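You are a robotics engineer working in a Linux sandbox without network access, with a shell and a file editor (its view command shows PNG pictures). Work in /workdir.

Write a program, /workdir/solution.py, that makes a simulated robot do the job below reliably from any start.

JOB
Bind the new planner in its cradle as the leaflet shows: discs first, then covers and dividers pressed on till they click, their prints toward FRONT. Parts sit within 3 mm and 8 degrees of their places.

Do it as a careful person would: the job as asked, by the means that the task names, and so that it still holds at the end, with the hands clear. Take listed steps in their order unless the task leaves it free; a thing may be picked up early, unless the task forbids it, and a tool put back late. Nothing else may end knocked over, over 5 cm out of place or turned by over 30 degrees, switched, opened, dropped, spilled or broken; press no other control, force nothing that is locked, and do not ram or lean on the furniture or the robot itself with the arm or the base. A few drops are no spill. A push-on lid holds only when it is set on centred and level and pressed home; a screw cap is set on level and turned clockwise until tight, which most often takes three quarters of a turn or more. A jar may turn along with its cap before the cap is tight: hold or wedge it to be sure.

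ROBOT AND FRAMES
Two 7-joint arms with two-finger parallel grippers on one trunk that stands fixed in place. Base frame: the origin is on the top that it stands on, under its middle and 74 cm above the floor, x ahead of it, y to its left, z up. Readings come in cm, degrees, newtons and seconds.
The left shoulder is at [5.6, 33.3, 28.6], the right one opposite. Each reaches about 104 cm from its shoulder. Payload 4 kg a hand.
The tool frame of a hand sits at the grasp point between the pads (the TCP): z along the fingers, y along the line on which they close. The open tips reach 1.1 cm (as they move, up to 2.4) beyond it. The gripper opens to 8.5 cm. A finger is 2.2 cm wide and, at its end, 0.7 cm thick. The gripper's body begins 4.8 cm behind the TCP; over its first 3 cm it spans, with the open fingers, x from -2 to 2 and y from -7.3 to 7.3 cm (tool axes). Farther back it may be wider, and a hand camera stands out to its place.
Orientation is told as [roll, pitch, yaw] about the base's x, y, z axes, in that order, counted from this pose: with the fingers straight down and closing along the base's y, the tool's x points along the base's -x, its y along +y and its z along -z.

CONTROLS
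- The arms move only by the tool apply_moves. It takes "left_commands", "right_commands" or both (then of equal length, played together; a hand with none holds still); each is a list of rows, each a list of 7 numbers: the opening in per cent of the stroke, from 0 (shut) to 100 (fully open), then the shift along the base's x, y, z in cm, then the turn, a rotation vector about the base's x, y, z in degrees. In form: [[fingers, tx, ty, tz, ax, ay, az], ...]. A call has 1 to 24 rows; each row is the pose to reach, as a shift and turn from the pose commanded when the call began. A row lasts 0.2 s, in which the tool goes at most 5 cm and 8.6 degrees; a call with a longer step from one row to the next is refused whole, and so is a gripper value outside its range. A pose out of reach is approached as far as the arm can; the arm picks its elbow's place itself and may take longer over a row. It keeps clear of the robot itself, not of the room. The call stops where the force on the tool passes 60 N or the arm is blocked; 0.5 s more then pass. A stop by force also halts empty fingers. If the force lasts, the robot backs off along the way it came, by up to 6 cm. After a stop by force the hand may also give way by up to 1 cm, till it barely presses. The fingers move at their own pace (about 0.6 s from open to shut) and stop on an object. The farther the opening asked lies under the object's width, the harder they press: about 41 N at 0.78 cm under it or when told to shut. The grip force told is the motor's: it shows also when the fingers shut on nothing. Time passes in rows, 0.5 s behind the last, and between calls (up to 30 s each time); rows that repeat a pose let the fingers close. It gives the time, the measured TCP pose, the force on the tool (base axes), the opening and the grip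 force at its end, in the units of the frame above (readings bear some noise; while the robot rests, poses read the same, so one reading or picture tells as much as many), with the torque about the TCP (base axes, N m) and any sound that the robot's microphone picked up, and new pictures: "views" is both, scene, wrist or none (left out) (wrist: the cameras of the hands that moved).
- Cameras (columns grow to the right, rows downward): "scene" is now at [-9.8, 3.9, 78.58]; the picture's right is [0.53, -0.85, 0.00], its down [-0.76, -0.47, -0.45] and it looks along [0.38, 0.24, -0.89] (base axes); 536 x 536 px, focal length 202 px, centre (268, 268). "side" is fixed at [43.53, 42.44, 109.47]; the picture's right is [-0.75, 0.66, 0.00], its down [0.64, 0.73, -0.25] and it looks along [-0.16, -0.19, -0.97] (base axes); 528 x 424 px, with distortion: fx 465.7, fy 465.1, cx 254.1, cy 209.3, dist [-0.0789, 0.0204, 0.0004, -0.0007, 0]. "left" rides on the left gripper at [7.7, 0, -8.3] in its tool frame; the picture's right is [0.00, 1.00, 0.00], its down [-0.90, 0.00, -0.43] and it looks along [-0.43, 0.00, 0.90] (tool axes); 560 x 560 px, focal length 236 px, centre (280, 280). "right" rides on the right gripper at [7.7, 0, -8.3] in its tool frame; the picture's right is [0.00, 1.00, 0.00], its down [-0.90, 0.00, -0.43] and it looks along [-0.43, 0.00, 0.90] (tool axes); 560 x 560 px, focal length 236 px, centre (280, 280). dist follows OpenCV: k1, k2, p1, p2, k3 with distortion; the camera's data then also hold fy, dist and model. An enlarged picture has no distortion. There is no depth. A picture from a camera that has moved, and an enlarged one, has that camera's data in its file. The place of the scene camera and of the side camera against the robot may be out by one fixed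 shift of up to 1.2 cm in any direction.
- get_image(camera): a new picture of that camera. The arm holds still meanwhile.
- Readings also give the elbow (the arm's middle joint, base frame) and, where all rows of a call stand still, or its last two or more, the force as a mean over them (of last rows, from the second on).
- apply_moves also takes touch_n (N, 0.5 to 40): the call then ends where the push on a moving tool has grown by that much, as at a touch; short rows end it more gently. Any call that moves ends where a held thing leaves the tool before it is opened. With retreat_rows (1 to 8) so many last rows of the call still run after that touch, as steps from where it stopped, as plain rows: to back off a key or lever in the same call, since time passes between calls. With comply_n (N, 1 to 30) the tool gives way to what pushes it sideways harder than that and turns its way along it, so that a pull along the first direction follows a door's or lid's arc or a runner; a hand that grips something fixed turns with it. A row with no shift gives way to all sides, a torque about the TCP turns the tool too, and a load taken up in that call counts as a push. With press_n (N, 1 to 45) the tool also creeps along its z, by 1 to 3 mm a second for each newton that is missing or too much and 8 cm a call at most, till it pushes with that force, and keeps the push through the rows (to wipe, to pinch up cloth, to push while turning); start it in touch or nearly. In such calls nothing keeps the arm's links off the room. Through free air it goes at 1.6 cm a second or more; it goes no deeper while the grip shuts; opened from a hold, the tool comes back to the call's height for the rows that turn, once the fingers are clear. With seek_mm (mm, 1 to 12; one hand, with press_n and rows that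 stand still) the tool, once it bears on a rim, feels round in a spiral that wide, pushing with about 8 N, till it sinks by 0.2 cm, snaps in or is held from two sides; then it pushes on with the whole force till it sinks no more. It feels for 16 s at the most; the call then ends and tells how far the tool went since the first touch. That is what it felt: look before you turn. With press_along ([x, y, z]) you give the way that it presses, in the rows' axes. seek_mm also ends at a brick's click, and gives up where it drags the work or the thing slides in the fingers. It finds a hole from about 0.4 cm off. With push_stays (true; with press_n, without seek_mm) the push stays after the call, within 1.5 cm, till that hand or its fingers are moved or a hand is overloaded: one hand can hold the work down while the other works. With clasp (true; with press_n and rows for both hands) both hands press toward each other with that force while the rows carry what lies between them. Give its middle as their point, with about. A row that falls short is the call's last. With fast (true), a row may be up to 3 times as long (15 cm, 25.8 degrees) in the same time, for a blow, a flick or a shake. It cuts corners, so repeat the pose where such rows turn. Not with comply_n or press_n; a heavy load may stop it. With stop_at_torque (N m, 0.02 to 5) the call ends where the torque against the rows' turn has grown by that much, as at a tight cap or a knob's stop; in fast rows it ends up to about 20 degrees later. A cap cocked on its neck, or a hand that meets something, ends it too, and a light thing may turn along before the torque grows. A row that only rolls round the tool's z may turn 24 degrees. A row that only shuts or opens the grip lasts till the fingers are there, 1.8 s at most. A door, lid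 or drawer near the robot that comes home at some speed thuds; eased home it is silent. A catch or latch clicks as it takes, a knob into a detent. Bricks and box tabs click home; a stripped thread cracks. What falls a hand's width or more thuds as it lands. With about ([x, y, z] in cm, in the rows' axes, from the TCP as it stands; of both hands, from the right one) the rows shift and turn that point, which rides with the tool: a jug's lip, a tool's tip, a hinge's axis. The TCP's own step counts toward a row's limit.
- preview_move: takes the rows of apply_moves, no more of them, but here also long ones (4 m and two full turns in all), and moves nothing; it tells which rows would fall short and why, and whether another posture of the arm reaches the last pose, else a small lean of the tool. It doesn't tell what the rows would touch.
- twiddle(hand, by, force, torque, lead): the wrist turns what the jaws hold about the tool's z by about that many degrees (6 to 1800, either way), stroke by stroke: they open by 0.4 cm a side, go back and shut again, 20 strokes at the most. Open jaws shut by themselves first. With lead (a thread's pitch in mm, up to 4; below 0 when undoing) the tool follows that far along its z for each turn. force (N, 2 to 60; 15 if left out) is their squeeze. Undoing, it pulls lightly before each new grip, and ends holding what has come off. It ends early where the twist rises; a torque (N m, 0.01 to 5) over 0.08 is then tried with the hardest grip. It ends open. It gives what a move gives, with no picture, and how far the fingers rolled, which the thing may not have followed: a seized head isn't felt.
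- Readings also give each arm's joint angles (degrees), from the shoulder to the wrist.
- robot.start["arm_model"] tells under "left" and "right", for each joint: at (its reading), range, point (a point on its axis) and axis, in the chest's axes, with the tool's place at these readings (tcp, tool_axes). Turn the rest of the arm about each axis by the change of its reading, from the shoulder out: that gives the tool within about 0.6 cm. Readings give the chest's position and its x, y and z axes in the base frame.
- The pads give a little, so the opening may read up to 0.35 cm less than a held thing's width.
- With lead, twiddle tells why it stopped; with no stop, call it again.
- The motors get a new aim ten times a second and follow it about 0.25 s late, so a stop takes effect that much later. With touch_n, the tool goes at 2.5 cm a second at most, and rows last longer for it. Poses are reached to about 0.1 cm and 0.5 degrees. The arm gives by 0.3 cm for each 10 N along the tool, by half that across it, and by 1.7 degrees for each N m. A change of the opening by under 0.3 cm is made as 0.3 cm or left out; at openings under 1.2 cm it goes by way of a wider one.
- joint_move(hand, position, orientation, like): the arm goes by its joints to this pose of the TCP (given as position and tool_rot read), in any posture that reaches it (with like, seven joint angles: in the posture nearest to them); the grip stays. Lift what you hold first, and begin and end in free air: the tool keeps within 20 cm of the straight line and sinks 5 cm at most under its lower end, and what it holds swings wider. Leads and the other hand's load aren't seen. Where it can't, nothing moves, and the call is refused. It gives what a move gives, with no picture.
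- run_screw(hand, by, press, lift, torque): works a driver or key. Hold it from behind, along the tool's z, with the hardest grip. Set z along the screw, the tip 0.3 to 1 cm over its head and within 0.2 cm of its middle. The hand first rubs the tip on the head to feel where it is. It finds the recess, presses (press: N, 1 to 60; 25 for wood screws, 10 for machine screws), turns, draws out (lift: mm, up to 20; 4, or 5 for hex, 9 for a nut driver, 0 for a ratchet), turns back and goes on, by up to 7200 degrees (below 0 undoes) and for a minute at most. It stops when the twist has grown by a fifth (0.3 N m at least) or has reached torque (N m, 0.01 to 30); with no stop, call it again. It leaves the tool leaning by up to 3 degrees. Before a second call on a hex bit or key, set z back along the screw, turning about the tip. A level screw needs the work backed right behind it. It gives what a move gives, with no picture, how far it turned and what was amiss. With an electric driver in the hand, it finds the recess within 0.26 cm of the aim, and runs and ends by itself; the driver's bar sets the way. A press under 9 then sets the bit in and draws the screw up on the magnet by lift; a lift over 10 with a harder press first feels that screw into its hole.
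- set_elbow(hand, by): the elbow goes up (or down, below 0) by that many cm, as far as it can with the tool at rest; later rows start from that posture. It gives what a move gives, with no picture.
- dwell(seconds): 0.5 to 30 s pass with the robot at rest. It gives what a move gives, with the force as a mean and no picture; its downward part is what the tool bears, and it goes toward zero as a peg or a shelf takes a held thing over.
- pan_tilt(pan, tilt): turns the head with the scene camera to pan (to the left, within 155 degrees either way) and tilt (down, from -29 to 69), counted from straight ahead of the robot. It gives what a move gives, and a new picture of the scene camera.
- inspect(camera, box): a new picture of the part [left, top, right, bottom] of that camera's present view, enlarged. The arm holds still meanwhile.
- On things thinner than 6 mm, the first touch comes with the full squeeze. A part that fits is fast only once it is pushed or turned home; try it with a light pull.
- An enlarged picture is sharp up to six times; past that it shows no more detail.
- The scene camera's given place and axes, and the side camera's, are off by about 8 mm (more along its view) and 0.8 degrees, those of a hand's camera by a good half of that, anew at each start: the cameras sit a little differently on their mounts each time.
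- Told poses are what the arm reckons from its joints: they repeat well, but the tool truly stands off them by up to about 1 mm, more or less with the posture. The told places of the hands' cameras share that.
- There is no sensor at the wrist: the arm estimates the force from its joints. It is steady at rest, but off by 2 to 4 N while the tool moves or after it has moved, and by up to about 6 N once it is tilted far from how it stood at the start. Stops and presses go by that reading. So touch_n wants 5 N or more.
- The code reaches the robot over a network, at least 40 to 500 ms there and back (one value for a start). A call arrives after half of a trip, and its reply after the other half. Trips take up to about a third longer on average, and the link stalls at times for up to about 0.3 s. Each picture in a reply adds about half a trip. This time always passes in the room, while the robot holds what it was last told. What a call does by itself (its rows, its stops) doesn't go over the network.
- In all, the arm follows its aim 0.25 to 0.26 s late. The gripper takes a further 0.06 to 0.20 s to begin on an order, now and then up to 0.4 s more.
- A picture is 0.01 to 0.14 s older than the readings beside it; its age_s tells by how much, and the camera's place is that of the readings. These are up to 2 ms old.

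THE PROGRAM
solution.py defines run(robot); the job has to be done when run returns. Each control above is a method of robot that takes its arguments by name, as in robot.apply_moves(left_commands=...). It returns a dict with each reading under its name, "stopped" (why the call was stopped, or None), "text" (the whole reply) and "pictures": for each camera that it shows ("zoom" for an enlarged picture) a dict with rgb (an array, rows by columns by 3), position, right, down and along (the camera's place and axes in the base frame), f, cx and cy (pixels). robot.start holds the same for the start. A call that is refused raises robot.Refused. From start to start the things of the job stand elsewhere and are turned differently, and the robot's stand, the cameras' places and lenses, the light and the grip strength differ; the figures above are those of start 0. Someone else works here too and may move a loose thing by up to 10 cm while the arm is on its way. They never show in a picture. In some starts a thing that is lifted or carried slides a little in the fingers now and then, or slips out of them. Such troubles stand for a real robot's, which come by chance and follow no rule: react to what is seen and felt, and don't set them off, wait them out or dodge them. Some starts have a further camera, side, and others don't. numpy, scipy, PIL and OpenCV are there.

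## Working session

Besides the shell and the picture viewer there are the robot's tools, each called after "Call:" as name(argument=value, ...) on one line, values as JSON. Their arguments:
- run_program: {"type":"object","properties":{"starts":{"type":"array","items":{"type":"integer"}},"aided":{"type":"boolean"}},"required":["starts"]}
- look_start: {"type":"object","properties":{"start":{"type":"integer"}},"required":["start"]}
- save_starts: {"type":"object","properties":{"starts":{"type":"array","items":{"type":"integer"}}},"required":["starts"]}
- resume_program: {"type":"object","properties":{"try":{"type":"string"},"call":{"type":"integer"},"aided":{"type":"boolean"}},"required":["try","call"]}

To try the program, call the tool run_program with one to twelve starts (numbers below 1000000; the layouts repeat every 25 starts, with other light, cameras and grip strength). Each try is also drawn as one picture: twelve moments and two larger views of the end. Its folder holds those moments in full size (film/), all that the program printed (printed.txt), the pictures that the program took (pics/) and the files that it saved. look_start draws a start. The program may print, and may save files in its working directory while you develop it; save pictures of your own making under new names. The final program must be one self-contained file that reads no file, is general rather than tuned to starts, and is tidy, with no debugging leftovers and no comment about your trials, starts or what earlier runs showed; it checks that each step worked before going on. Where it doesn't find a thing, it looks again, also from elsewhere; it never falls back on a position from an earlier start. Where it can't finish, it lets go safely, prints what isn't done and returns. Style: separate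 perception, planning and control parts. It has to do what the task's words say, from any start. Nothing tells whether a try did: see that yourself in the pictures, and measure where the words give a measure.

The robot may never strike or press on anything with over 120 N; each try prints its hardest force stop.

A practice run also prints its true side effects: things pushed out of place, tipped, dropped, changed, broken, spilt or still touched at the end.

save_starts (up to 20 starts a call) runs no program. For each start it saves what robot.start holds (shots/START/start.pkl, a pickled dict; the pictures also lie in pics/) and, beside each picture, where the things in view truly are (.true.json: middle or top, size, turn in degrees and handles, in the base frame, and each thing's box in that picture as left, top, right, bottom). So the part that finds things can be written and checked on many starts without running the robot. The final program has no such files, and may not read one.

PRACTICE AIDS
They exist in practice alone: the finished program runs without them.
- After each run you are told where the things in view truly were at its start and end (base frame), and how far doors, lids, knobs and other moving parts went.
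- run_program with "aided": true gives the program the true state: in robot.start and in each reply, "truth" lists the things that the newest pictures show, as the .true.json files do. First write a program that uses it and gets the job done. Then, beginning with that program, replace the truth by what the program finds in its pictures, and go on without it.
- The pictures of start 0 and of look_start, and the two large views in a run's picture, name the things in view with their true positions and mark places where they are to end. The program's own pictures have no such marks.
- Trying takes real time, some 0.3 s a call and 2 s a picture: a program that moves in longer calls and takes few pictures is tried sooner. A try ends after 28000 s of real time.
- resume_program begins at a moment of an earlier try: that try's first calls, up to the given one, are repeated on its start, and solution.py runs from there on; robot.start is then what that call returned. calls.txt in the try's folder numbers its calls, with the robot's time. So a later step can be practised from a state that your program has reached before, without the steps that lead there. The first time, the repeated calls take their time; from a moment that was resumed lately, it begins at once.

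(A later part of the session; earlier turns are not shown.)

```bash
cd /workdir; cat src/a_head.py src/b_parts.py src/d_plan.py
```

```text
"""Binds a disc planner in its cradle: seven discs, then two covers and three dividers.

The arm nearest to the cradle does the work. The other hand's camera watches each sheet go in.
Lengths are in cm, angles in degrees. Every fixture and sheet has its own frame: x toward its
front, y along its length, z up from its foot.
"""
from collections import namedtuple
from contextlib import suppress
from itertools import cycle, product

import cv2
import numpy as np
from scipy.optimize import least_squares, linear_sum_assignment
from scipy.spatial.transform import Rotation


# ======================================================================================
# Geometry
# ======================================================================================

X, Y, Z = np.eye(3)
FLIPS = np.array([0 * X, 180 * X, 180 * Y, 180 * Z])


def turn(vector):
    """Rotation matrix of a rotation vector."""
    return Rotation.from_rotvec(np.asarray(vector, float), degrees=True).as_matrix()


def turn_vector(matrix):
    return Rotation.from_matrix(matrix).as_rotvec(degrees=True)


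def length(vectors):
    return np.linalg.norm(vectors, axis=-1)


def unit(vectors):
    return vectors / np.maximum(length(vectors), 1e-9)[..., None]


def lattice(*axes):
    """All combinations of the given coordinates, one to a row."""
    return np.array(list(product(*map(np.atleast_1d, axes))), float)


class Pose:
    """A rigid placement: axes R (as columns) at the point p."""

    def __init__(self, p=(0, 0, 0), R=np.eye(3)):
        self.p, self.R = np.array(p, float), np.array(R, float)

    def __call__(self, points):
        return np.asarray(points, float) @ self.R.T + self.p

    def __matmul__(self, other):
        return Pose(self(other.p), self.R @ other.R)

    def __add__(self, shift):
        return Pose(self.p + shift, self.R)

    @property
    def inverse(self):
        return Pose(-self.p @ self.R, self.R.T)

    @property
    def heading(self):
        return np.degrees(np.arctan2(self.R[1, 0], self.R[0, 0]))

    def is_near(self, other, distance, angle):
        return length(self.p - other.p) < distance and length(turn_vector(self.R @ other.R.T)) < angle


def on_table(x, y, heading):
    return Pose((x, y, 0), turn(heading * Z))


def nudge(six):
    """The pose of a shift and a rotation vector."""
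    return Pose(six[:3], turn(six[3:]))


# ======================================================================================
# The parts, and what the leaflet asks
# ======================================================================================

def loop(corners):
    corners = np.array(corners, float)
    return list(zip(corners, np.roll(corners, -1, 0)))


def rectangle(x0, x1, y0, y1, z):
    """A level outline, anticlockwise from above where x0 < x1 and y0 < y1."""
    return loop([(x0, y0, z), (x1, y0, z), (x1, y1, z), (x0, y1, z)])


def cut(edges, size=1.3):
    """Edges as short pieces: an array of pieces by two ends by three coordinates."""
    pieces = []
    for a, b in np.array(edges, float):
        points = np.linspace(a, b, max(1, round(length(b - a) / size)) + 1)
        pieces += zip(points, points[1:])
    return np.array(pieces)


DISC_COLOURS = ("gold", "red", "gold", "red", "gold", "red", "gold")
DISC_RADIUS, DISC_THICKNESS, DISC_FILLET = 2.2, 0.5, 0.15
DISC_BODY = [(-2.1, 2.1, -1.1, 1.1, -0.25, 0.25), (-1.1, 1.1, -2.1, 2.1, -0.25, 0.25)]

# tint and lightness: as measured by the functions of those names. tab: the y of the tab's middle.
# seat: the height of the punched edge once it is bound.
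Sheet = namedtuple("Sheet", "name tint lightness patterned half_length shoulder height tab seat")
SHEETS = (  # from the back groove to the one at FRONT
    Sheet("plain cover", (-0.5, 0.3), 4.1, False, 9.3, 12.8, 12.8, None, 4.33),
    Sheet("December divider", (1.05, -0.1), 4.3, False, 8.9, 11.2, 13.1, 5.75, 4.52),
    Sheet("November divider", (0.2, 1.0), 4.7, False, 8.9, 11.15, 13.05, 0.0, 4.55),
    Sheet("October divider", (-0.35, -0.35), 4.6, False, 8.9, 11.2, 13.1, -5.75, 4.52),
    Sheet("floral cover", (-0.3, 0.1), 4.6, True, 9.3, 12.8, 12.8, None, 4.33),
)
SHEET_THICKNESS, TAB_HALF_LENGTH = 0.2, 2.45

# marks: level outlines by which a fixture is spotted, each with the quality that is stronger inside it.
# edges: those by which it is measured. boxes: the bodies that may hide them.
Fixture = namedtuple("Fixture", "name corners marks edges boxes")

# The cradle: a plate with the FRONT label, two rails with six blocks between them, and a grooved post at each end.
SLOTS = lattice(0, 2.54 * np.arange(-3, 4), 3.4)
GROOVES = 0.635 * np.arange(-2, 3)
POST_TOP = 7.2
POSTS = [(-1.67, 1.67, -10.1, -8.53, 0, POST_TOP), (-1.67, 1.67, 8.53, 10.1, 0, POST_TOP)]
CRADLE_BODY = POSTS + [(-4.13, 4.13, -10.68, 10.68, 0, 1.13), (-3.2, 3.2, -8.5, 8.5, 0, 2.7)]
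LABEL = rectangle(3.29, 4.16, -2.98, 2.98, 1.26)
PLATE = rectangle(-4.13, 4.13, -10.68, 10.68, 1.13)
BLOCK_TOPS = [edge for y in 2.54 * np.arange(-2.5, 3) for edge in rectangle(-2.25, 2.25, y - 0.845, y + 0.845, 2.72)]
CRADLE = Fixture(
    "cradle", lattice((-4.3, 4.3), (-10.8, 10.8), (0, POST_TOP)), [("red", 3 * LABEL), ("light", PLATE[:3])],
    LABEL + PLATE + loop([(3.2, -8.5, 2.7), (3.2, 8.5, 2.7), (3.2, 8.5, 1.2), (3.2, -8.5, 1.2)])
    + [((-3.2, -8.5, 2.7), (-3.2, 8.5, 2.7))]
    + [edge for end in (-1, 1) for edge in rectangle(-1.67, 1.67, end * 8.53, end * 10.1, POST_TOP)[1:]]
    + [((x, y, 1.3), (x, y, POST_TOP)) for x in (-1.67, 1.67) for y in (-10.1, -8.53, 8.53, 10.1)],
    CRADLE_BODY + [(-1.5, 1.5, -9.3, 9.3, 0, 17.5), (-2.2, 2.2, -8, 8, 0, 4.5)])
EMPTY_CRADLE = CRADLE._replace(marks=CRADLE.marks + [("light", BLOCK_TOPS)], edges=CRADLE.edges + BLOCK_TOPS,
                               boxes=CRADLE_BODY)

# The two wooden stands: a board with a holder for each disc, and a rack with a berth for each sheet.
STAND_FLOOR = 0.8
HOLDERS = np.vstack([lattice(4.05, (6.75, 2.25, -2.25, -6.75), 3.0), lattice(-3.95, (4.5, 0, -4.5), 3.0)])
HOLDER_BOXES = [(x - 1.6, x + 1.6, y - 0.81, y + 0.81, 0, 2.0) for x, y, _ in HOLDERS]
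BOARD_RIM = rectangle(-8, 8, -10, 10, STAND_FLOOR)
BOARD = Fixture("disc board", lattice((-8, 8), (-10, 10), (0, 5.2)), [("wooden", BOARD_RIM)],
                BOARD_RIM + rectangle(-8, 8, -10, 10, 0), [(-8, 8, -10, 10, 0, STAND_FLOOR)] + HOLDER_BOXES)
BERTHS = 4.2 * np.arange(-2, 3)
RACK_RIM = rectangle(-10.5, 10.5, -10.5, 10.5, STAND_FLOOR)[:3]
RACK_RAILS = [edge for x in BERTHS for y in (-7, 5.75)
              for edge in rectangle(x + 0.26, min(x + 3.94, 9.9), y, y + 1.25, 3.4)]
RACK_BODY = [(-10.5, 10.5, -10.5, 10.5, 0, STAND_FLOOR)] + [(-9.9, 9.9, y, y + 1.25, 0, 3.4) for y in (-7, 5.75)]
RACK = Fixture("cover rack", lattice((-10.5, 10.5), (-10.5, 10.5), (0, 14)), [("wooden", RACK_RIM)],
               RACK_RIM + rectangle(-10.5, 10.5, -10.5, 10.5, 0) + RACK_RAILS,
               RACK_BODY[:1] + [(x - 0.3, x + 0.2, -9.3, 9.3, 0, 13) for x in BERTHS])

# The hand, in the tool's frame.
CAMERA = Pose((7.68, 0, -8.32), turn(-25.5 * Y) @ turn(90 * Z))
FINGER_HALF_WIDTH = 1.1
TIP_REACH, WIDE_TIP_REACH, OPEN_TIP_REACH = 2.35, 2.1, 1.1  # with the fingers shut, a disc apart, and fully open
NARROW_PADS = lattice((-1, 0, 1), np.linspace(-1.9, 1.9, 7), (TIP_REACH - 0.1, 1, 0, -1.5))
WIDE_PADS = lattice((-1, 0, 1), (-3.5, -2.9, -2.3, 2.3, 2.9, 3.5), (WIDE_TIP_REACH - 0.1, 1, 0, -1.5))
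OPEN_PADS = lattice((-1, 0, 1), (-5, -4.3, 4.3, 5), (OPEN_TIP_REACH - 0.1, 0, -1.5))
HAND_BODY = np.vstack([lattice((-1.4, 1.4), (-5.5, -3, 3, 5.5), (-2, -3.5)),
                       lattice((-2, 2), np.linspace(-6.6, 6.6, 9), (-5, -7)),
                       lattice((-4, -2, 0, 2, 4), np.linspace(-4.5, 4.5, 7), np.arange(-24, -8, 1.5)),
                       lattice((6, 8, 10), np.linspace(-4.5, 4.5, 7), (-7.3, -9, -11))])
ARM_BASE = [(-6, 6, -6, 6, 0, 40)]


def pad_outlines(half_gap, reach, rounding):
    """The pieces of the open fingers' outlines that their camera sees, in the tool's frame."""
    tip = np.array([FINGER_HALF_WIDTH - rounding, half_gap, reach - rounding])
    edges = [((-FINGER_HALF_WIDTH, half_gap, -2.2), (-FINGER_HALF_WIDTH, half_gap, 0.4)),
             ((-0.6, half_gap, reach), (0.6, half_gap, reach)), (tip + 0.1 * Y, tip + 0.62 * Y)]
    points = np.stack([np.linspace(a, b, 11) for a, b in edges])
    pieces = np.stack([points[:, :-1], points[:, 1:]], 2).reshape(-1, 2, 3)
    return np.vstack([pieces, pieces * (1, -1, 1)])


def sheet_outline(sheet):
    """The outline of a sheet's printed face."""
    corners = [(-sheet.half_length, sheet.shoulder), (-sheet.half_length, 0),
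               (sheet.half_length, 0), (sheet.half_length, sheet.shoulder)]
    if sheet.tab is not None:
        right, left = sheet.tab + TAB_HALF_LENGTH, sheet.tab - TAB_HALF_LENGTH
        corners += [(right, sheet.shoulder), (right, sheet.height), (left, sheet.height), (left, sheet.shoulder)]
    return loop([(SHEET_THICKNESS / 2, y, z) for y, z in corners])


def about_middle(sheet, change):
    """A change of pose that is told about a sheet's middle, in the sheet's frame."""
    return Pose(sheet.height / 2 * Z) @ change @ Pose(-sheet.height / 2 * Z)


# ======================================================================================
# Planning
# ======================================================================================

DOWN = np.diag([1.0, -1.0, -1.0])  # fingers down, closing along y, with the camera in front
UPPER_ARM, FOREARM, WRIST_SETBACK, WRIST_FLEX, WRIST_ROLL = 42.1, 31.4, 31.0, 112, 172
ROLLS, PRESS_LEAN = range(-24, 25, 3), 9
DISC_LIFT, SHEET_LIFT, APPROACH = 5.3, 19.0, 3.0
CLEAR_HEIGHT = 26.0  # of the empty hand, over all that stands on the table
FRONT_GAP = 5.5  # from the cradle's middle to a sheet that comes down before it
SWING_HEIGHT = 40.0  # of a hand that holds a sheet anyhow
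HOVER_HEIGHT = POST_TOP + 2.5  # of a sheet's lower edge, while it is measured
RELEASE_HEIGHT = POST_TOP - 1.0  # of a sheet's lower edge, when both its corners are in their grooves
SLIDING_SPOT = 5.6 * Z  # where the fingertips bear on a sheet that they slide


def leaning(angle):
    """The hand leant to the front, with the fingers pointing down and back."""
    return turn(angle * Y) @ DOWN


def fingertips_at(point, axes):
    return Pose(point - TIP_REACH * axes[:, 2], axes)


def interpolate(start, goals, step):
    """The poses, a row apart, from the start through the goals.

    The last row is short, since the arm lands exactly only after a short one.
    """
    for goal in goals:
        shift, spin = goal.p - start.p, turn_vector(goal.R @ start.R.T)
        count = int(max(length(shift) / step, length(spin) / 8)) + 1
        shares = list(np.arange(1, count + 1) / count)
        if goal is goals[-1] and length(shift) / count > 0.8:
            shares.insert(-1, 1 - 0.4 / length(shift))
        yield from (Pose(start.p + shift * share, turn(spin * share) @ start.R) for share in shares)
        start = goal


def survey_poses(shoulder):
    """Places from which a hand overlooks its side of the table."""
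    return [Pose((shoulder[0] + x, shoulder[1] * spread, z), DOWN)
            for x, spread, z in ((24, 1, 40), (26, 0.7, 32), (26, 1.5, 42))]


def parking_pose(shoulder):
    return Pose((shoulder[0] + 39, shoulder[1] * 1.35, 38), DOWN)


# Places to look from, each in the frame of what is looked at.
CALIBRATION_POSES = [Pose((4, 0, 21), turn(angle * Z) @ DOWN) for angle in (90, -90, 0)]
LOOKOUTS = {CRADLE.name: Pose((6, 0, 13), leaning(30)), BOARD.name: Pose((5, 8, 22), leaning(15)),
            RACK.name: Pose((8, 0, 36), leaning(10))}


def stray_lookouts(cradle, shoulder):
    near = [cradle @ Pose((10, y, 26), leaning(lean)) for lean in (10, 25) for y in (-15, 5, -30)]
    return near + survey_poses(shoulder)


def disc_lookouts(point, lean, shoulder):
    """Two places for a close look at a disc, with the hand leaning by this much or as the arm needs it; or none."""
    for distance, more in product((18, 26), (0, 15, 30)):
        poses = [Pose(point + y * Y, leaning(lean + more)) @ Pose(-distance * Z) for y in (-5, 5)]
        if all(in_reach(pose, shoulder) and pose.p[0] > shoulder[0] + 12 for pose in poses):
            return poses
    return []


def lookouts_round(point, shoulder, from_behind):
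    if from_behind:
        poses = [Pose((x, point[1] + y, 28), turn(90 * Z) @ DOWN) for x, y in ((9, -10), (10, 8), (16, -2))]
    else:
        poses = [Pose((np.clip(point[0], 24, 31) + x, point[1] + y, z), leaning(lean))
                 for x, y, z, lean in ((10, -18, 32, 10), (1, 0, 38, 0), (10, 18, 32, 10), (20, 0, 26, 25))]
    return [pose for pose in poses if in_reach(pose, shoulder)]


def watching_pose(cradle, shoulder):
    """Where the free hand watches the sheets from: in front of the cradle, toward its own side."""
    side = np.sign(cradle.inverse(shoulder)[1])
    return cradle @ on_table(0, 0, 35 * side) @ Pose((25, 0, 23.5), leaning(55))


def waiting_pose(cradle, shoulder):
    """Where the free hand waits, clear of the working arm."""
    return watching_pose(cradle, shoulder) + (4, 30 * np.sign(shoulder[1]), 3)


def posture_for(pose, shoulder):
    """The joint angles for a pose with the elbow straight over the line from shoulder to wrist."""
    wrist = pose(-WRIST_SETBACK * Z) - shoulder
    bend = np.arccos(np.clip((wrist @ wrist - UPPER_ARM ** 2 - FOREARM ** 2) / (2 * UPPER_ARM * FOREARM), -1, 1))
    lift = (np.arctan2(length(wrist[:2]), wrist[2])
            - np.arctan2(FOREARM * np.sin(bend), UPPER_ARM + FOREARM * np.cos(bend)))
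    bearing, lift, bend = np.degrees([np.arctan2(wrist[1], wrist[0]), lift, bend])
    forearm = turn(bearing * Z) @ turn((lift + bend) * Y)
    twist, flex, roll = Rotation.from_matrix(forearm.T @ pose.R @ turn(180 * Z)).as_euler("ZYZ", degrees=True)
    mirror = -np.sign(shoulder[1])
    return np.array([mirror * bearing, lift, 0, bend, -mirror * twist, flex, -mirror * roll])


def elbow_room(pose, shoulder):
    """How far a pose is from folding the arm against itself."""
    local = pose.inverse(shoulder)
    return min(length(local + WRIST_SETBACK * Z) - 24.5, 2 * (length(local[:2]) - 11.2))


def in_reach(pose, shoulder):
    bearing, _, _, bend, _, flex, roll = abs(posture_for(pose, shoulder))
    return elbow_room(pose, shoulder) > 0.5 and bearing < 90 and bend > 15 and flex < WRIST_FLEX and roll < WRIST_ROLL


def raised(pose, height, shoulder):
    """The pose at this height, with the hand leaning no more than the wrist allows there."""
    along = pose.R[:, 2]
    upright = unit(np.cross(Z, along)) * np.degrees(np.arctan2(length(along[:2]), -along[2]))
    poses = [Pose((*pose.p[:2], height), turn(share * upright) @ pose.R) for share in (0, 0.5, 1)]
    return next((high for high in poses if posture_for(high, shoulder)[5] < WRIST_FLEX), poses[-1])


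def unwound(pose, shoulder):
    """The pose with the wrist in the middle of its roll."""
    x, y, _ = pose.p - shoulder
    return Pose(pose.p, turn(np.degrees(np.arctan2(y, x)) * Z) @ DOWN)


def clearance(points, obstacles):
    """How far the points keep from the obstacles, which are pairs of a pose and its boxes."""
    gaps = []
    for pose, boxes in obstacles:
        walls, local = np.reshape(boxes, (-1, 3, 2)), pose.inverse(points)[:, None]
        gaps.append(np.maximum(walls[..., 0] - local, local - walls[..., 1]).max(-1).min(initial=np.inf))
    return min(gaps)


def sheet_boxes(sheet, x, z):
    """The boxes of a sheet that stands across x with its foot at z."""
    body = (x - 0.4, x + 0.4, -sheet.half_length, sheet.half_length, z, z + sheet.shoulder)
    if sheet.tab is None:
        return [body]
    return [body, (*body[:2], sheet.tab - TAB_HALF_LENGTH, sheet.tab + TAB_HALF_LENGTH, z, z + sheet.height)]


def disc_box(centre):
    return tuple(np.ravel([(value - half, value + half) for value, half in zip(centre, (2.3, 0.5, 2.3))]))


def next_disc(in_slots, on_board, cradle, board, blocked):
    """The holder to take from and the slot to fill, or None if the board has no disc that is wanted."""
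    for holder in np.argsort(length(board(HOLDERS) - cradle(30 * X))):
        for slot in (0, 6, 1, 5, 2, 4, 3):
            if in_slots[slot] is None and on_board[holder] == DISC_COLOURS[slot] and (holder, slot) not in blocked:
                return holder, slot
    return None


def disc_plan(slot):
    """The grasp in the disc's frame, and where the disc is let go in the cradle's.

    Beside a post there is no room for a finger: such a disc is held by its front and let roll in.
    """
    axes = leaning(30)
    if slot in (0, len(SLOTS) - 1):
        return fingertips_at(0.8 * X + FINGER_HALF_WIDTH * axes[:, 0], axes), Pose(SLOTS[slot] + (1.0, 0, 1.1))
    return fingertips_at(-0.5 * axes[:, 2], axes), Pose(SLOTS[slot] + (-0.1, 0, 0.15))


def disc_route(disc, cradle, slot):
    """A disc's way from where it stands to the front of its slot, round the posts.

    It is tilted as soon as it is out of its holder, so that it topples and doesn't roll away if it falls.
    """
    height, tilt = HOLDERS[0, 2] + DISC_LIFT, turn(-39 * X)
    corner = Pose((7.5, np.clip(cradle.inverse(disc.p)[1], -15, 15), height), tilt)
    return [disc + 1.4 * Z, disc @ Pose(DISC_LIFT * Z, tilt), cradle @ corner,
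            cradle @ Pose((7.5, SLOTS[slot, 1], height))]


def holder_seats(on_board):
    """The poses of a disc in the free holders, with its x up and its z toward the hand; the easiest first."""
    seats = [Pose(centre, np.transpose([Z, side * X, side * Y])) for side in (-1, 1)
             for centre, colour in zip(HOLDERS, on_board) if not colour]
    return sorted(seats, key=lambda seat: (seat.R[1, 2], -seat.p[0], -seat.p[1] * seat.R[1, 2]))


def hand_room(poses, pads, obstacles, shoulder):
    """How much room the hand has at these poses; below zero if too little."""
    if not in_reach(poses[0], shoulder):
        return -1
    fingers = clearance(np.vstack([pose(pads) for pose in poses]), obstacles)
    body = clearance(np.vstack([pose(HAND_BODY) for pose in poses]), obstacles) if fingers > -0.05 else -1
    return min(body, 2) + 4 * min(fingers, 0.3) if body > 0.2 else -1


def stray_plan(disc, seats, board, obstacles, shoulder):
    """How to grip a stray disc across its diameter so that it can be stood in one of the board's seats, or None.

    Returns the disc's pose, turned about its axis as in the seat, the tool's pose in that frame, and the seat.
    """
    plans = []
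    for lean, depth in product((30, 45, 60, 75, 90), (0, 0.35, 0.8)):
        axes = leaning(lean)
        grasp = Pose(-axes @ (FINGER_HALF_WIDTH - 0.3 - depth, 0, WIDE_TIP_REACH - 0.12 - depth), axes)
        usable = [seat for seat in seats if hand_room([board @ seat @ grasp], WIDE_PADS, obstacles, shoulder) > 1]
        for seat, flip, angle in product(usable[:1], (0, 180), range(0, 360, 10)):
            pose = disc @ Pose(R=turn(flip * X) @ turn(angle * Z))
            pick, start = pose @ grasp, pose @ grasp @ Pose(-APPROACH * Z)
            room = hand_room([pick, start], WIDE_PADS, obstacles, shoulder)
            if room >= 0 and in_reach(start + 6 * Z, shoulder) and abs(posture_for(pick, shoulder)[6]) < 135:
                plans.append((room + depth - 0.3 * pick.R[0, 2], pose, grasp, seat))
    return max(plans, key=lambda plan: plan[0])[1:] if plans else None


def stray_route(pick, goal, obstacles):
    """The tool's lowest clear way with a stray disc: up, across with the camera to the front, and round to the goal."""
    for lift in range(2, 20):
        up = pick + lift * Z
        route = [up, Pose((*goal.p[:2], max(up.p[2], goal.p[2])), leaning(30)), goal]
        way = interpolate(up, route[1:], 1.0)
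        if all(clearance(pose(np.vstack([WIDE_PADS, HAND_BODY])), obstacles) > 1 for pose in way):
            break
    return route


def groove_pose(cradle, sheet, height):
    return cradle @ Pose((GROOVES[SHEETS.index(sheet)], 0, height))


def sheet_route(berth, cradle):
    """A sheet's way from where it stands, round those that are bound, to the front of the cradle."""
    x, y, _ = cradle.inverse(berth.p)
    height = STAND_FLOOR + SHEET_LIFT
    return [berth + SHEET_LIFT * Z, cradle @ Pose((max(x, 4), 0.85 * y, height)),
            cradle @ Pose((FRONT_GAP, 0, height))]


def over_sheet(y, z, roll):
    """A tool pose in a sheet's frame, rolled in its plane, with the lower corner of the fingertips at z."""
    drop = FINGER_HALF_WIDTH * abs(np.sin(np.radians(roll)))
    return fingertips_at((0, y, z + drop), turn(roll * X) @ turn(90 * Z) @ DOWN)


def roomiest(poses, places, shoulder):
    """Of tool poses in a sheet's frame, the most central and upright that leaves the arm room at its places."""
    def merit(pose):
        room = min(elbow_room(place @ pose, shoulder) for place in places)
        return min(room, 2.0) - 0.06 * abs(pose(TIP_REACH * Z)[1]) - 1.2 * abs(pose.R[1, 2])
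    return max(poses, key=merit)


def top_grasps(sheet, rolls):
    """The grasps by which a sheet can be stood in its grooves."""
    spots = np.arange(-5, 6) if sheet.tab is None else sheet.tab + np.array([-1, 0, 1])
    return [over_sheet(y, sheet.height - grip_depth(sheet), roll) for y, roll in product(spots, rolls)]


def sheet_press(sheet, y, seat, shoulder):
    """The tool pose, leant a little to the front, that puts a corner of the shut fingertips on a sheet's top."""
    lean = Pose(sheet.height * Z, turn(PRESS_LEAN * Y)) @ Pose(-sheet.height * Z)
    poses = [lean @ over_sheet(y + FINGER_HALF_WIDTH * np.sign(roll), sheet.height, roll) for roll in ROLLS if roll]
    return seat @ roomiest(poses, [seat + -1.5 * Z], shoulder)


def press_spots(sheet):
    """Where to press a sheet: as near its middle as the top can be reached, then to either side."""
    if sheet.tab:
        inner = np.sign(sheet.tab) * (abs(sheet.tab) - TAB_HALF_LENGTH + 0.8)
        return [inner] * 5
    return [0, 0, 3.5, -1, 0] if sheet.tab is None else [0, 0, 1.2, -1.2, 0]


def grip_depth(sheet):
    """The deepest grip at which the fingers stay over the sheets that are already bound."""
    cover_top = SHEETS[0].seat + SHEETS[0].height
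    return 2.0 if sheet is SHEETS[0] else RELEASE_HEIGHT + sheet.height - cover_top - 0.3


def rim_grasps(sheet):
    """Grasps all round a sheet."""
    grasps = []
    for a, b in cut(sheet_outline(sheet._replace(tab=None)), 3.5):
        along = unit(a - b)
        edge = Pose((a + b) / 2 * (0, 1, 1), np.transpose([X, along, np.cross(X, along)]))
        grasps += [edge @ over_sheet(0, -2.5, roll) for roll in (-40, -20, 0, 20, 40)]
    return grasps


def pinch_plan(sheet, pose, grasps, obstacles, shoulder, tried):
    """How to take a loose sheet by one of the grasps, with the camera on either side; or None.

    Returns the grasp and the tool's way. The fingers may come at a slant to the sheet. If it rests on its far
    edge, the lower finger then tips it up into line before they shut, so that it levers on nothing.
    """
    plans, with_sheet = [], obstacles + [(pose, sheet_boxes(sheet, 0, 0))]
    for grasp, side, slant in product(grasps, (0, 180), (0, 15, -15, 30, -30)):
        grasp = grasp @ Pose(R=turn(side * Z))
        pick = pose @ grasp @ Pose(1.5 * Z, turn(slant * X)) @ Pose(-1.5 * Z)
        start = pick + -4.5 * (pose @ grasp).R[:, 2]
        if pick.R[2, 2] < 0.05 and not any(pick.is_near(way[1], 1.5, 20) for way in tried):
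            room = min(hand_room([pick], NARROW_PADS, obstacles, shoulder),
                       hand_room([start + z * Z for z in (0, 3, 6, 10)], NARROW_PADS, with_sheet, shoulder))
            flex, roll = abs(posture_for(start, shoulder)[5:])
            if room >= 0 and roll < WRIST_ROLL - 7:
                strain = 0.1 * length(grasp.inverse(6 * Z)[:2]) + 0.05 * max(flex, 95)
                plans.append((room - strain - 0.06 * abs(slant) - pick.R[2, 2], grasp, start, pick))
    if not plans:
        return None
    _, grasp, start, pick = max(plans, key=lambda plan: plan[0])
    far = grasp.inverse(sheet_outline(sheet))[..., 2].max() * Z
    scoop = (pose @ grasp)(far) - pick(far)
    rests_on_far_edge = scoop[2] > 0.5 and abs(pick.R[2, 0]) < 0.3
    return grasp, [start, pick, pick + scoop * rests_on_far_edge]


def lifting_route(pick, shoulder):
    """The tool's way with a loose sheet: straight up, then to where it may swing freely over the table."""
    up = raised(pick, pick.p[2] + 14, shoulder)
    return [up, raised(up + min(32 - up.p[0], 0) * X, SWING_HEIGHT, shoulder)]


def laying_route(sheet, grasp, pick, cradle, shoulder):
    """The tool's way down till a sheet, however it is held, leans with its far edge on the table before the cradle."""
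    held = Pose(R=turn(45 * Y) @ turn(np.copysign(90, pick.R[1, 0]) * Z) @ DOWN) @ grasp.inverse
    corners = held(sheet_outline(sheet))[:, 0]
    down = (held + (cradle(7 * X) - (corners[:, 0].min(), corners[:, 1].mean(), corners[:, 2].min()))) @ grasp
    return [raised(down, SWING_HEIGHT, shoulder), down]


def slides(sheet, pose, middle, edge):
    """Ways to slide a lying sheet: out onto free table, else round, else to the table's edge.

    Each is a list of the fingertips' x, y and heading. At the edge, the sheet's top is to jut out
    askew, since the wrist can't bend far enough to take it from straight ahead.
    """
    (x, y, z), normal = pose(SLIDING_SPOT), pose.R[:, 0] * np.sign(pose.R[2, 0])
    propped, level = z > 0.6, np.degrees(np.arctan(normal[1] / (normal[0] + 0.05)))
    free = edge - (4 if propped else 6)
    askew = -50 if sheet.tab == 0 else 62 if sheet.tab and sheet.tab * pose.R[2, 0] > 0 else -62
    half = ((np.degrees(np.arctan2(pose.R[1, 2], pose.R[0, 2])) - askew + 180) % 360 - 180) / 2
    if x < free - 3:
        yield from ([(x, y, level), (free, y + aside, level)] for aside in (0, -8, 8))
    if propped:
        yield [(x, y, level), (x, middle, level)]
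    elif abs(half) > 12 or abs(y - middle) > 4:
        yield [(x, y, half), (free, y, half), (free, middle, half), (free, middle, 0), (free, middle, -half)]
    if x < edge - 3.5:
        yield [(x, y, np.clip(half, -12, 12)), (edge - 2.8, y, np.clip(-half, -12, 12))]


def sliding_route(sheet, pose, choices, obstacles, shoulder, tried):
    """The open hand's way for the first of the slides in which neither it nor the sheet meets anything, or None."""
    fingertips = Pose(pose(SLIDING_SPOT) * Z, leaning(15)) @ Pose((0.1 - FINGER_HALF_WIDTH, 0, -OPEN_TIP_REACH))
    face = pose(lattice(0, sheet.half_length * np.linspace(-1, 1, 19), np.linspace(0, sheet.shoulder, 12))) + 0.3 * Z
    for stops in choices if abs(pose.R[2, 0]) > 0.9 else ():
        route = [on_table(*stop) @ fingertips for stop in stops]
        swept = np.vstack([tool(route[0].inverse(face)) for tool in interpolate(route[0], route[1:], 1.0)])
        if (clearance(swept, obstacles) > min(clearance(face, obstacles), 0) - 0.15
                and hand_room(route, OPEN_PADS, obstacles, shoulder) >= 0
                and not any(all(route[end].is_near(way[end], 1, 10) for end in (0, -1)) for way in tried)):
            return route
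    return None
```

```bash
cd /workdir; cat src/e_control.py src/f_job.py | head -420
```

```text
# ======================================================================================
# Control
# ======================================================================================

ZERO_AXES = np.diag([-1.0, 1.0, -1.0])  # the tool's axes at a roll, pitch and yaw of zero
ROWS_IN_A_CALL, FULL_GAP = 24, 8.5


class Trouble(Exception):
    """The job can't go on."""


class Mishap(Exception):
    """A step has gone wrong and may be tried again."""


class Blocked(Mishap):
    """Something is in the way, so that the same step would fail again."""


class Moved(Mishap):
    """A fixture has been moved since it was measured."""


class Link:
    """The calls to the robot, with its newest readings and the sounds that it has heard."""

    def __init__(self, robot):
        self.robot, self.readings, self.sounds = robot, dict(robot.start), []

    def call(self, control, **arguments):
        reply = getattr(self.robot, control)(**arguments)
        self.readings.update(reply)
        if reply.get("heard"):
            self.sounds.append(str(reply["heard"]))
        return reply

    def heard_click(self):
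        return any("snap" in sound or "click" in sound for sound in self.sounds)


class Arm:
    """One arm with its gripper and camera."""

    def __init__(self, link, side):
        self.link, self.side = link, side
        chest = Pose(link.readings["chest position"], np.transpose(link.readings["chest axes"]))
        joints = chest(link.readings["arm_model"][side]["point"])
        self.shoulder = np.array([*joints[0, :2], joints[1, 2]])
        self.opening = 100
        self.mount, self.white = Pose(), 1.0
        self.seen_at, self.offsets = None, []
        self.frame = self.look()

    @property
    def reading(self):
        angles = self.link.readings[self.side + "_tool_rot"]
        return Pose(self.link.readings[self.side + "_position"],
                    Rotation.from_euler("xyz", angles, degrees=True).as_matrix() @ ZERO_AXES)

    @property
    def pose(self):
        """The tool's pose: by its camera's place, or after a move by its reading, which is offset from that."""
        offset = nudge(np.median(self.offsets, 0))
        return self.seen_at or Pose(self.reading.p + offset.p, offset.R @ self.reading.R)

    @property
    def gap(self):
        return self.link.readings[self.side + "_finger_gap"]

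    @property
    def holds(self):
        return self.opening == 0 and self.gap > 0.1

    def look(self, points=None):
        """A new view, enlarged to the points if some are given."""
        if points is None:
            picture = self.link.call("get_image", camera=self.side)["pictures"][self.side]
        else:
            pixels = self.frame.project(points, self.pose @ CAMERA @ self.mount)
            side = int(min(np.ptp(pixels, axis=0).max() + 24, *self.frame.size))
            corner = np.clip((pixels.min(0) + pixels.max(0) - side) / 2, 0, self.frame.size - side).astype(int)
            box = np.append(corner, corner + side).tolist()
            picture = self.link.call("inspect", camera=self.side, box=box)["pictures"]["zoom"]
        view = View(picture, self.mount, self.white)
        tool = self.seen_at = view.told @ CAMERA.inverse
        self.offsets.append([*(tool.p - self.reading.p), *turn_vector(tool.R @ self.reading.R.T)])
        return view

    def drive(self, control, **arguments):
        """Calls a control that moves the arm. Returns why it was stopped, or None."""
        self.seen_at = None
        stopped = self.link.call(control, **arguments)["stopped"]
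        if stopped and "left the tool" in stopped:
            raise Mishap("it slipped out of the fingers")
        return stopped

    def move(self, *goals, opening=None, step=4.5, touch=None, press=None):
        """Goes straight through the goals, bearing on with press (N). Returns whether a touch (N) ended it early."""
        self.opening = self.opening if opening is None else opening
        options = {name: force for name, force in (("touch_n", touch), ("press_n", press)) if force}
        way = [self.pose, *interpolate(self.pose, goals, step)]
        for first in range(0, len(way) - 1, ROWS_IN_A_CALL):
            start, *poses = way[first:first + ROWS_IN_A_CALL + 1]
            rows = [[self.opening, *(pose.p - start.p).tolist(), *turn_vector(pose.R @ start.R.T).tolist()]
                    for pose in poses]
            stopped = self.drive("apply_moves", **{self.side + "_commands": rows}, **options)
            if stopped and touch:
                return True
            if stopped or not (press or self.pose.is_near(poses[-1], 2.5, 15)):
                raise Trouble(f"the {self.side} arm fell short ({stopped or 'out of reach'})")
        return False

    def swing(self, goal):
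        """Goes through free air by the joints, into a good posture."""
        angles = Rotation.from_matrix(goal.R @ ZERO_AXES).as_euler("xyz", degrees=True)
        try:
            self.drive("joint_move", hand=self.side, position=goal.p.tolist(), orientation=angles.tolist(),
                       like=posture_for(goal, self.shoulder).tolist())
        except self.link.robot.Refused:
            if not self.pose.is_near(goal, np.inf, 10):
                self.move(unwound(self.pose, self.shoulder), unwound(goal, self.shoulder))
        if not self.pose.is_near(goal, 1, 3):
            self.move(goal)

    def go(self, goal):
        """Goes up, across and down to the goal; across by the joints, and high, where that takes a large turn."""
        straight = self.pose.is_near(goal, np.inf, 60)
        self.rise(goal.p[2] if straight else max(goal.p[2], CLEAR_HEIGHT))
        over = raised(goal, self.pose.p[2], self.shoulder)
        (self.move if straight else self.swing)(over)
        if not over.is_near(goal, 0.5, 1):
            self.move(goal)

    def rise(self, height):
        """Goes up to at least this height."""
        if height > self.pose.p[2] + 0.5:
            self.move(raised(self.pose, height, self.shoulder))

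    def park(self):
        self.rise(CLEAR_HEIGHT)
        self.swing(parking_pose(self.shoulder))

    def fingers(self, opening):
        self.opening = opening
        self.drive("apply_moves", **{self.side + "_commands": [[opening, 0, 0, 0, 0, 0, 0]] * 2})

    def release(self):
        """Opens the fingers a little wider than they are."""
        self.fingers(min(100, round(100 * (self.gap + 1.2) / FULL_GAP)))

    def check_hold(self, thickness, slack=0.3, failure=Mishap):
        if not max(thickness / 2, thickness - 0.5) < self.gap < thickness + slack:
            raise failure("the fingers don't hold it")


# ======================================================================================
# The job
# ======================================================================================

class Job:
    def __init__(self, robot):
        self.link = Link(robot)
        self.hand, self.watcher = Arm(self.link, "left"), Arm(self.link, "right")
        self.places = {}
        self.berths, self.table_edge = {}, None
        self.way_back, self.tried = [], []
        self.last_grasp, self.last_pose = Pose(), Pose()  # of the sheet that is being placed
        self.in_slots, self.on_board = [None] * len(SLOTS), [None] * len(HOLDERS)
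        self.bound = []

    @property
    def cradle(self):
        return self.places[CRADLE.name]

    def do(self):
        self.get_ready()
        self.set_discs()
        self.bind_sheets()

    def undone(self):
        discs = [f"{colour} disc {slot + 1}" for slot, colour in enumerate(DISC_COLOURS)
                 if self.in_slots[slot] != colour]
        return discs + [sheet.name for sheet in SHEETS if sheet not in self.bound]

    # ---- Finding things

    def get_ready(self):
        """Overlooks the table with both hands, and gives the work to the arm nearest to the cradle."""
        arms = [self.hand, self.watcher]
        for lookouts in zip(*(survey_poses(arm.shoulder) for arm in arms)):
            for arm, lookout in zip(arms, lookouts):
                arm.swing(lookout)
            cradle = spot([arm.look() for arm in arms], EMPTY_CRADLE)
            if cradle:
                self.hand, self.watcher = sorted(arms, key=lambda arm: length(arm.shoulder - cradle.p))
                self.watcher.park()
                if self.calibrate_on(cradle):
                    self.table_edge = find_table_edge(self.look_round(self.cradle.p), self.cradle)
                    return
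        raise Trouble("the cradle wasn't found")

    def calibrate_on(self, cradle):
        """Measures the cradle from all round, which also tells how the camera sits. Returns whether that worked."""
        hand, views = self.hand, []
        for pose in CALIBRATION_POSES:
            hand.swing(cradle @ pose)
            views.append(hand.look(cradle(CRADLE.corners)))
        fingers = hand.look(hand.pose(lattice((-1.5, 1.5), (-5.2, 5.2), (-2, 1.5))))
        result = all(register(view, EMPTY_CRADLE, cradle) for view in views) and calibrate(views, cradle, fingers)
        if result:
            hand.white = measure_white(views[-1], cradle)
            self.places[CRADLE.name], hand.mount = result
        return bool(result)

    def look_round(self, point, from_behind=False, corners=None):
        """Views of the place round a point from several sides, enlarged to the corners if some are given."""
        views = []
        self.hand.rise(CLEAR_HEIGHT)
        for lookout in lookouts_round(point, self.hand.shoulder, from_behind):
            self.hand.swing(lookout)
            views.append(self.hand.look(corners))
        return views

    def guesses(self, fixture):
        """Rough poses of a fixture: where it was last seen, and then where it is spotted from above."""
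        if fixture.name in self.places:
            yield self.places[fixture.name]
        for lookout in survey_poses(self.hand.shoulder):
            self.hand.rise(CLEAR_HEIGHT)
            self.hand.swing(lookout)
            self.hand.fingers(100)
            view = self.hand.look()
            taken = [pose.p for name, pose in self.places.items() if name != fixture.name]
            for _ in range(2):
                pose = spot([view], fixture, taken)
                if pose:
                    yield pose
                    taken.append(pose.p)

    def measure(self, fixture):
        """Goes to look at a fixture, wherever it is now. Returns its pose and the view."""
        for guess in self.guesses(fixture):
            self.hand.go(guess @ LOOKOUTS[fixture.name])
            view = self.hand.look(guess(fixture.corners))
            pose = fit_fixture(view, fixture, guess)
            if pose:
                self.places[fixture.name] = pose
                return pose, view
        raise Trouble(f"the {fixture.name} wasn't found")

    def measure_rack(self):
        rack, view = self.measure(RACK)
        self.berths = self.berths or read_berths(view, rack)
        return rack

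    def check(self, fixture):
        """Takes a last look at a fixture from where the hand is. Returns its pose."""
        pose = self.places[fixture.name]
        pose = refit(self.hand.look(pose(fixture.corners)), fixture, pose)
        if not pose:
            raise Moved(f"the {fixture.name} isn't where it was")
        self.places[fixture.name] = pose
        return pose

    # ---- Taking and letting go

    def take(self, way, lift, thickness, slack=0.3):
        """Goes gently along the way and grips; the lift is what will bring the thing clear of its neighbours."""
        hand, pick, self.way_back = self.hand, way[-1], []
        if hand.move(*way, step=0.5, touch=10) and not hand.pose.is_near(pick, 0.3, 3):
            raise Blocked("something is in the fingers' way")
        hand.fingers(0)
        hand.check_hold(thickness, slack, Blocked)
        self.way_back = [pick + lift * Z, pick]

    def let_go(self):
        """Puts what the fingers hold back where it came from, and lifts the hand clear."""
        hand = self.hand
        if self.way_back and hand.holds:
            above, pick = self.way_back
            with suppress(Mishap, Trouble):
                hand.go(above + 2 * Z)
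                hand.move(pick, step=0.5, touch=8)
        hand.release()
        hand.move(hand.pose @ Pose(-APPROACH * Z), step=1.5)
        hand.rise(CLEAR_HEIGHT)

    def finish(self):
        for step in (self.let_go, self.watcher.park, self.hand.park):
            with suppress(Trouble, Mishap, self.link.robot.Refused):
                step()

    # ---- The discs

    def set_discs(self):
        blocked = set()
        for _ in range(5 * len(SLOTS)):
            cradle, view = self.measure(CRADLE)
            self.in_slots = read_discs(view, cradle, SLOTS)
            if tuple(self.in_slots) == DISC_COLOURS:
                return
            board, view = self.measure(BOARD)
            self.on_board = read_discs(view, board, HOLDERS)
            choice = next_disc(self.in_slots, self.on_board, cradle, board, blocked)
            try:
                if choice:
                    self.set_disc(board, *choice)
                elif self.fetch_stray() or blocked:
                    blocked.clear()
                else:
                    raise Trouble("a disc is missing")
            except Mishap as mishap:
                if choice and isinstance(mishap, Blocked):
                    blocked.add(choice)
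                self.let_go()
        raise Trouble("a disc couldn't be set")

    def set_disc(self, board, holder, slot):
        hand = self.hand
        grasp, release = disc_plan(slot)
        hand.move(board @ Pose(HOLDERS[holder]) @ grasp + 4 * Z, opening=22)
        disc = self.check(BOARD) @ Pose(HOLDERS[holder])
        self.take([disc @ grasp], DISC_LIFT, DISC_THICKNESS)
        hand.move(*[pose @ grasp for pose in disc_route(disc, self.cradle, slot)])
        place = self.check(CRADLE) @ release @ grasp
        hand.move(place + 3 * Z)
        hand.check_hold(DISC_THICKNESS)
        if hand.move(place, step=0.5, touch=8) and hand.pose.p[2] > place.p[2] + 0.6:
            raise Blocked("something lies on the slot")
        hand.fingers(15)
        back = hand.pose @ Pose(-3 * Z)
        hand.move(back, back + 5 * Z, step=2.5)

    # ---- Discs that have slipped out of the fingers

    def placed_discs(self):
        """The boxes of the discs that stand where they should, with the pose of their fixture."""
        slots = [centre for centre, colour, wanted in zip(SLOTS, self.in_slots, DISC_COLOURS) if colour == wanted]
        holders = [centre for centre, colour in zip(HOLDERS, self.on_board) if colour]
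        return [(self.cradle, list(map(disc_box, slots))), (self.places[BOARD.name], list(map(disc_box, holders)))]

    def obstacles(self, loose_sheet=None):
        """All that the hand has to keep clear of."""
        bases = [Pose()] + [on_table(*arm.shoulder[:2], 0) for arm in (self.hand, self.watcher)]
        bound = [box for sheet, x in zip(self.bound, GROOVES) for box in sheet_boxes(sheet, x, sheet.seat)]
        waiting = [box for sheet, x in self.berths.items() if sheet not in self.bound and sheet is not loose_sheet
                   for box in sheet_boxes(sheet, x, STAND_FLOOR)]
        return (self.placed_discs() + [(base, ARM_BASE) for base in bases]
                + [(Pose(), [(-np.inf, self.table_edge, -np.inf, np.inf, -np.inf, 0)]),
                   (self.cradle, CRADLE_BODY + bound), (self.places[RACK.name], RACK_BODY + waiting),
                   (self.places[BOARD.name], BOARD.boxes)])

    def find_strays(self):
        """The poses of the discs that aren't where they should be, from each place that shows some."""
        hand = self.hand
        rack = self.measure_rack()
        known = [pose(lattice(*np.reshape(box, (3, 2)))) for pose, boxes in self.placed_discs() for box in boxes]
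        known += [self.cradle(lattice((3, 4.5), (-3.3, 3.3), 1.26)), rack(RACK.corners)]
        for lookout, lean in zip(stray_lookouts(self.cradle, hand.shoulder), cycle((20, 40, 5))):
            hand.go(lookout)
            hand.fingers(100)
            overview, strays = hand.look(), []
            for colour, pixel in spot_strays(overview, known)[:3]:
                points, views = [overview.point_at(pixel, height) for height in (0.3, 1.7, 3.2, 5)], []
                for closer in disc_lookouts(points[1], lean, hand.shoulder):
                    hand.go(closer)
                    views.append(hand.look(points[1] + lattice((-6, 6), (-6, 6), 0)))
                pose = views and fit_stray(views, colour, points)
                if pose and not any(pose.is_near(other, 0.4, 181) for other in strays):
                    strays.append(pose)
                    known.append(pose(lattice((-2.6, 2.6), (-2.6, 2.6), (-0.6, 0.6))))
            yield sorted(strays, key=lambda stray: -stray.p[2])

    def fetch_stray(self):
        """Stands a stray disc in a free holder. Returns whether there was one that could be gripped."""
        free = holder_seats(self.on_board)
        for strays in self.find_strays() if free else ():
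            for disc in strays:
                obstacles = self.obstacles() + [(other, DISC_BODY) for other in strays if other is not disc]
                plan = stray_plan(disc, free, self.places[BOARD.name], obstacles, self.hand.shoulder)
                if plan:
                    self.stand_disc(*plan)
                    return True
        return False

    def stand_disc(self, disc, grasp, holder):
        """Takes a disc across its diameter and stands it in the holder."""
        hand = self.hand
        hand.fingers(64)
        hand.go(disc @ grasp @ Pose(-APPROACH * Z))
        self.take([disc @ grasp], DISC_LIFT, 2 * DISC_RADIUS)
        place = self.places[BOARD.name] @ holder @ grasp
        hand.move(*stray_route(hand.pose, place + 3 * Z, self.obstacles()), step=3)
        for offset in (0, 0.12, -0.12, 0.24, -0.24):
            hand.check_hold(2 * DISC_RADIUS)
            seat = self.check(BOARD) @ holder @ Pose(offset * Z)
            expected = hand.pose @ grasp.inverse
            grasp = fit_held_disc(hand.look(expected(lattice((-4, 4), (-4, 4), 0))), expected).inverse @ hand.pose
            hand.move(seat @ grasp + 1.8 * Z, seat @ grasp + 0.3 * Z, step=0.3, touch=6)
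            if (hand.pose @ grasp.inverse).p[2] < seat.p[2] + 0.6:
                hand.release()
                hand.move(hand.pose + 5 * Z, step=1.5)
                return
            hand.move(seat @ grasp + 3 * Z, step=1.5)
        raise Mishap("the disc doesn't go into the holder")

    # ---- The covers and dividers

    def bind_sheets(self):
        self.hand.move(self.cradle @ Pose((8, 0, 34), DOWN))
        self.watcher.swing(waiting_pose(self.cradle, self.watcher.shoulder))
        for sheet in SHEETS:
            self.place_sheet(sheet)
            self.press_sheet(sheet)
            self.bound.append(sheet)

    def place_sheet(self, sheet):
        """Stands a sheet in its grooves, on the discs."""
        self.tried = []
```

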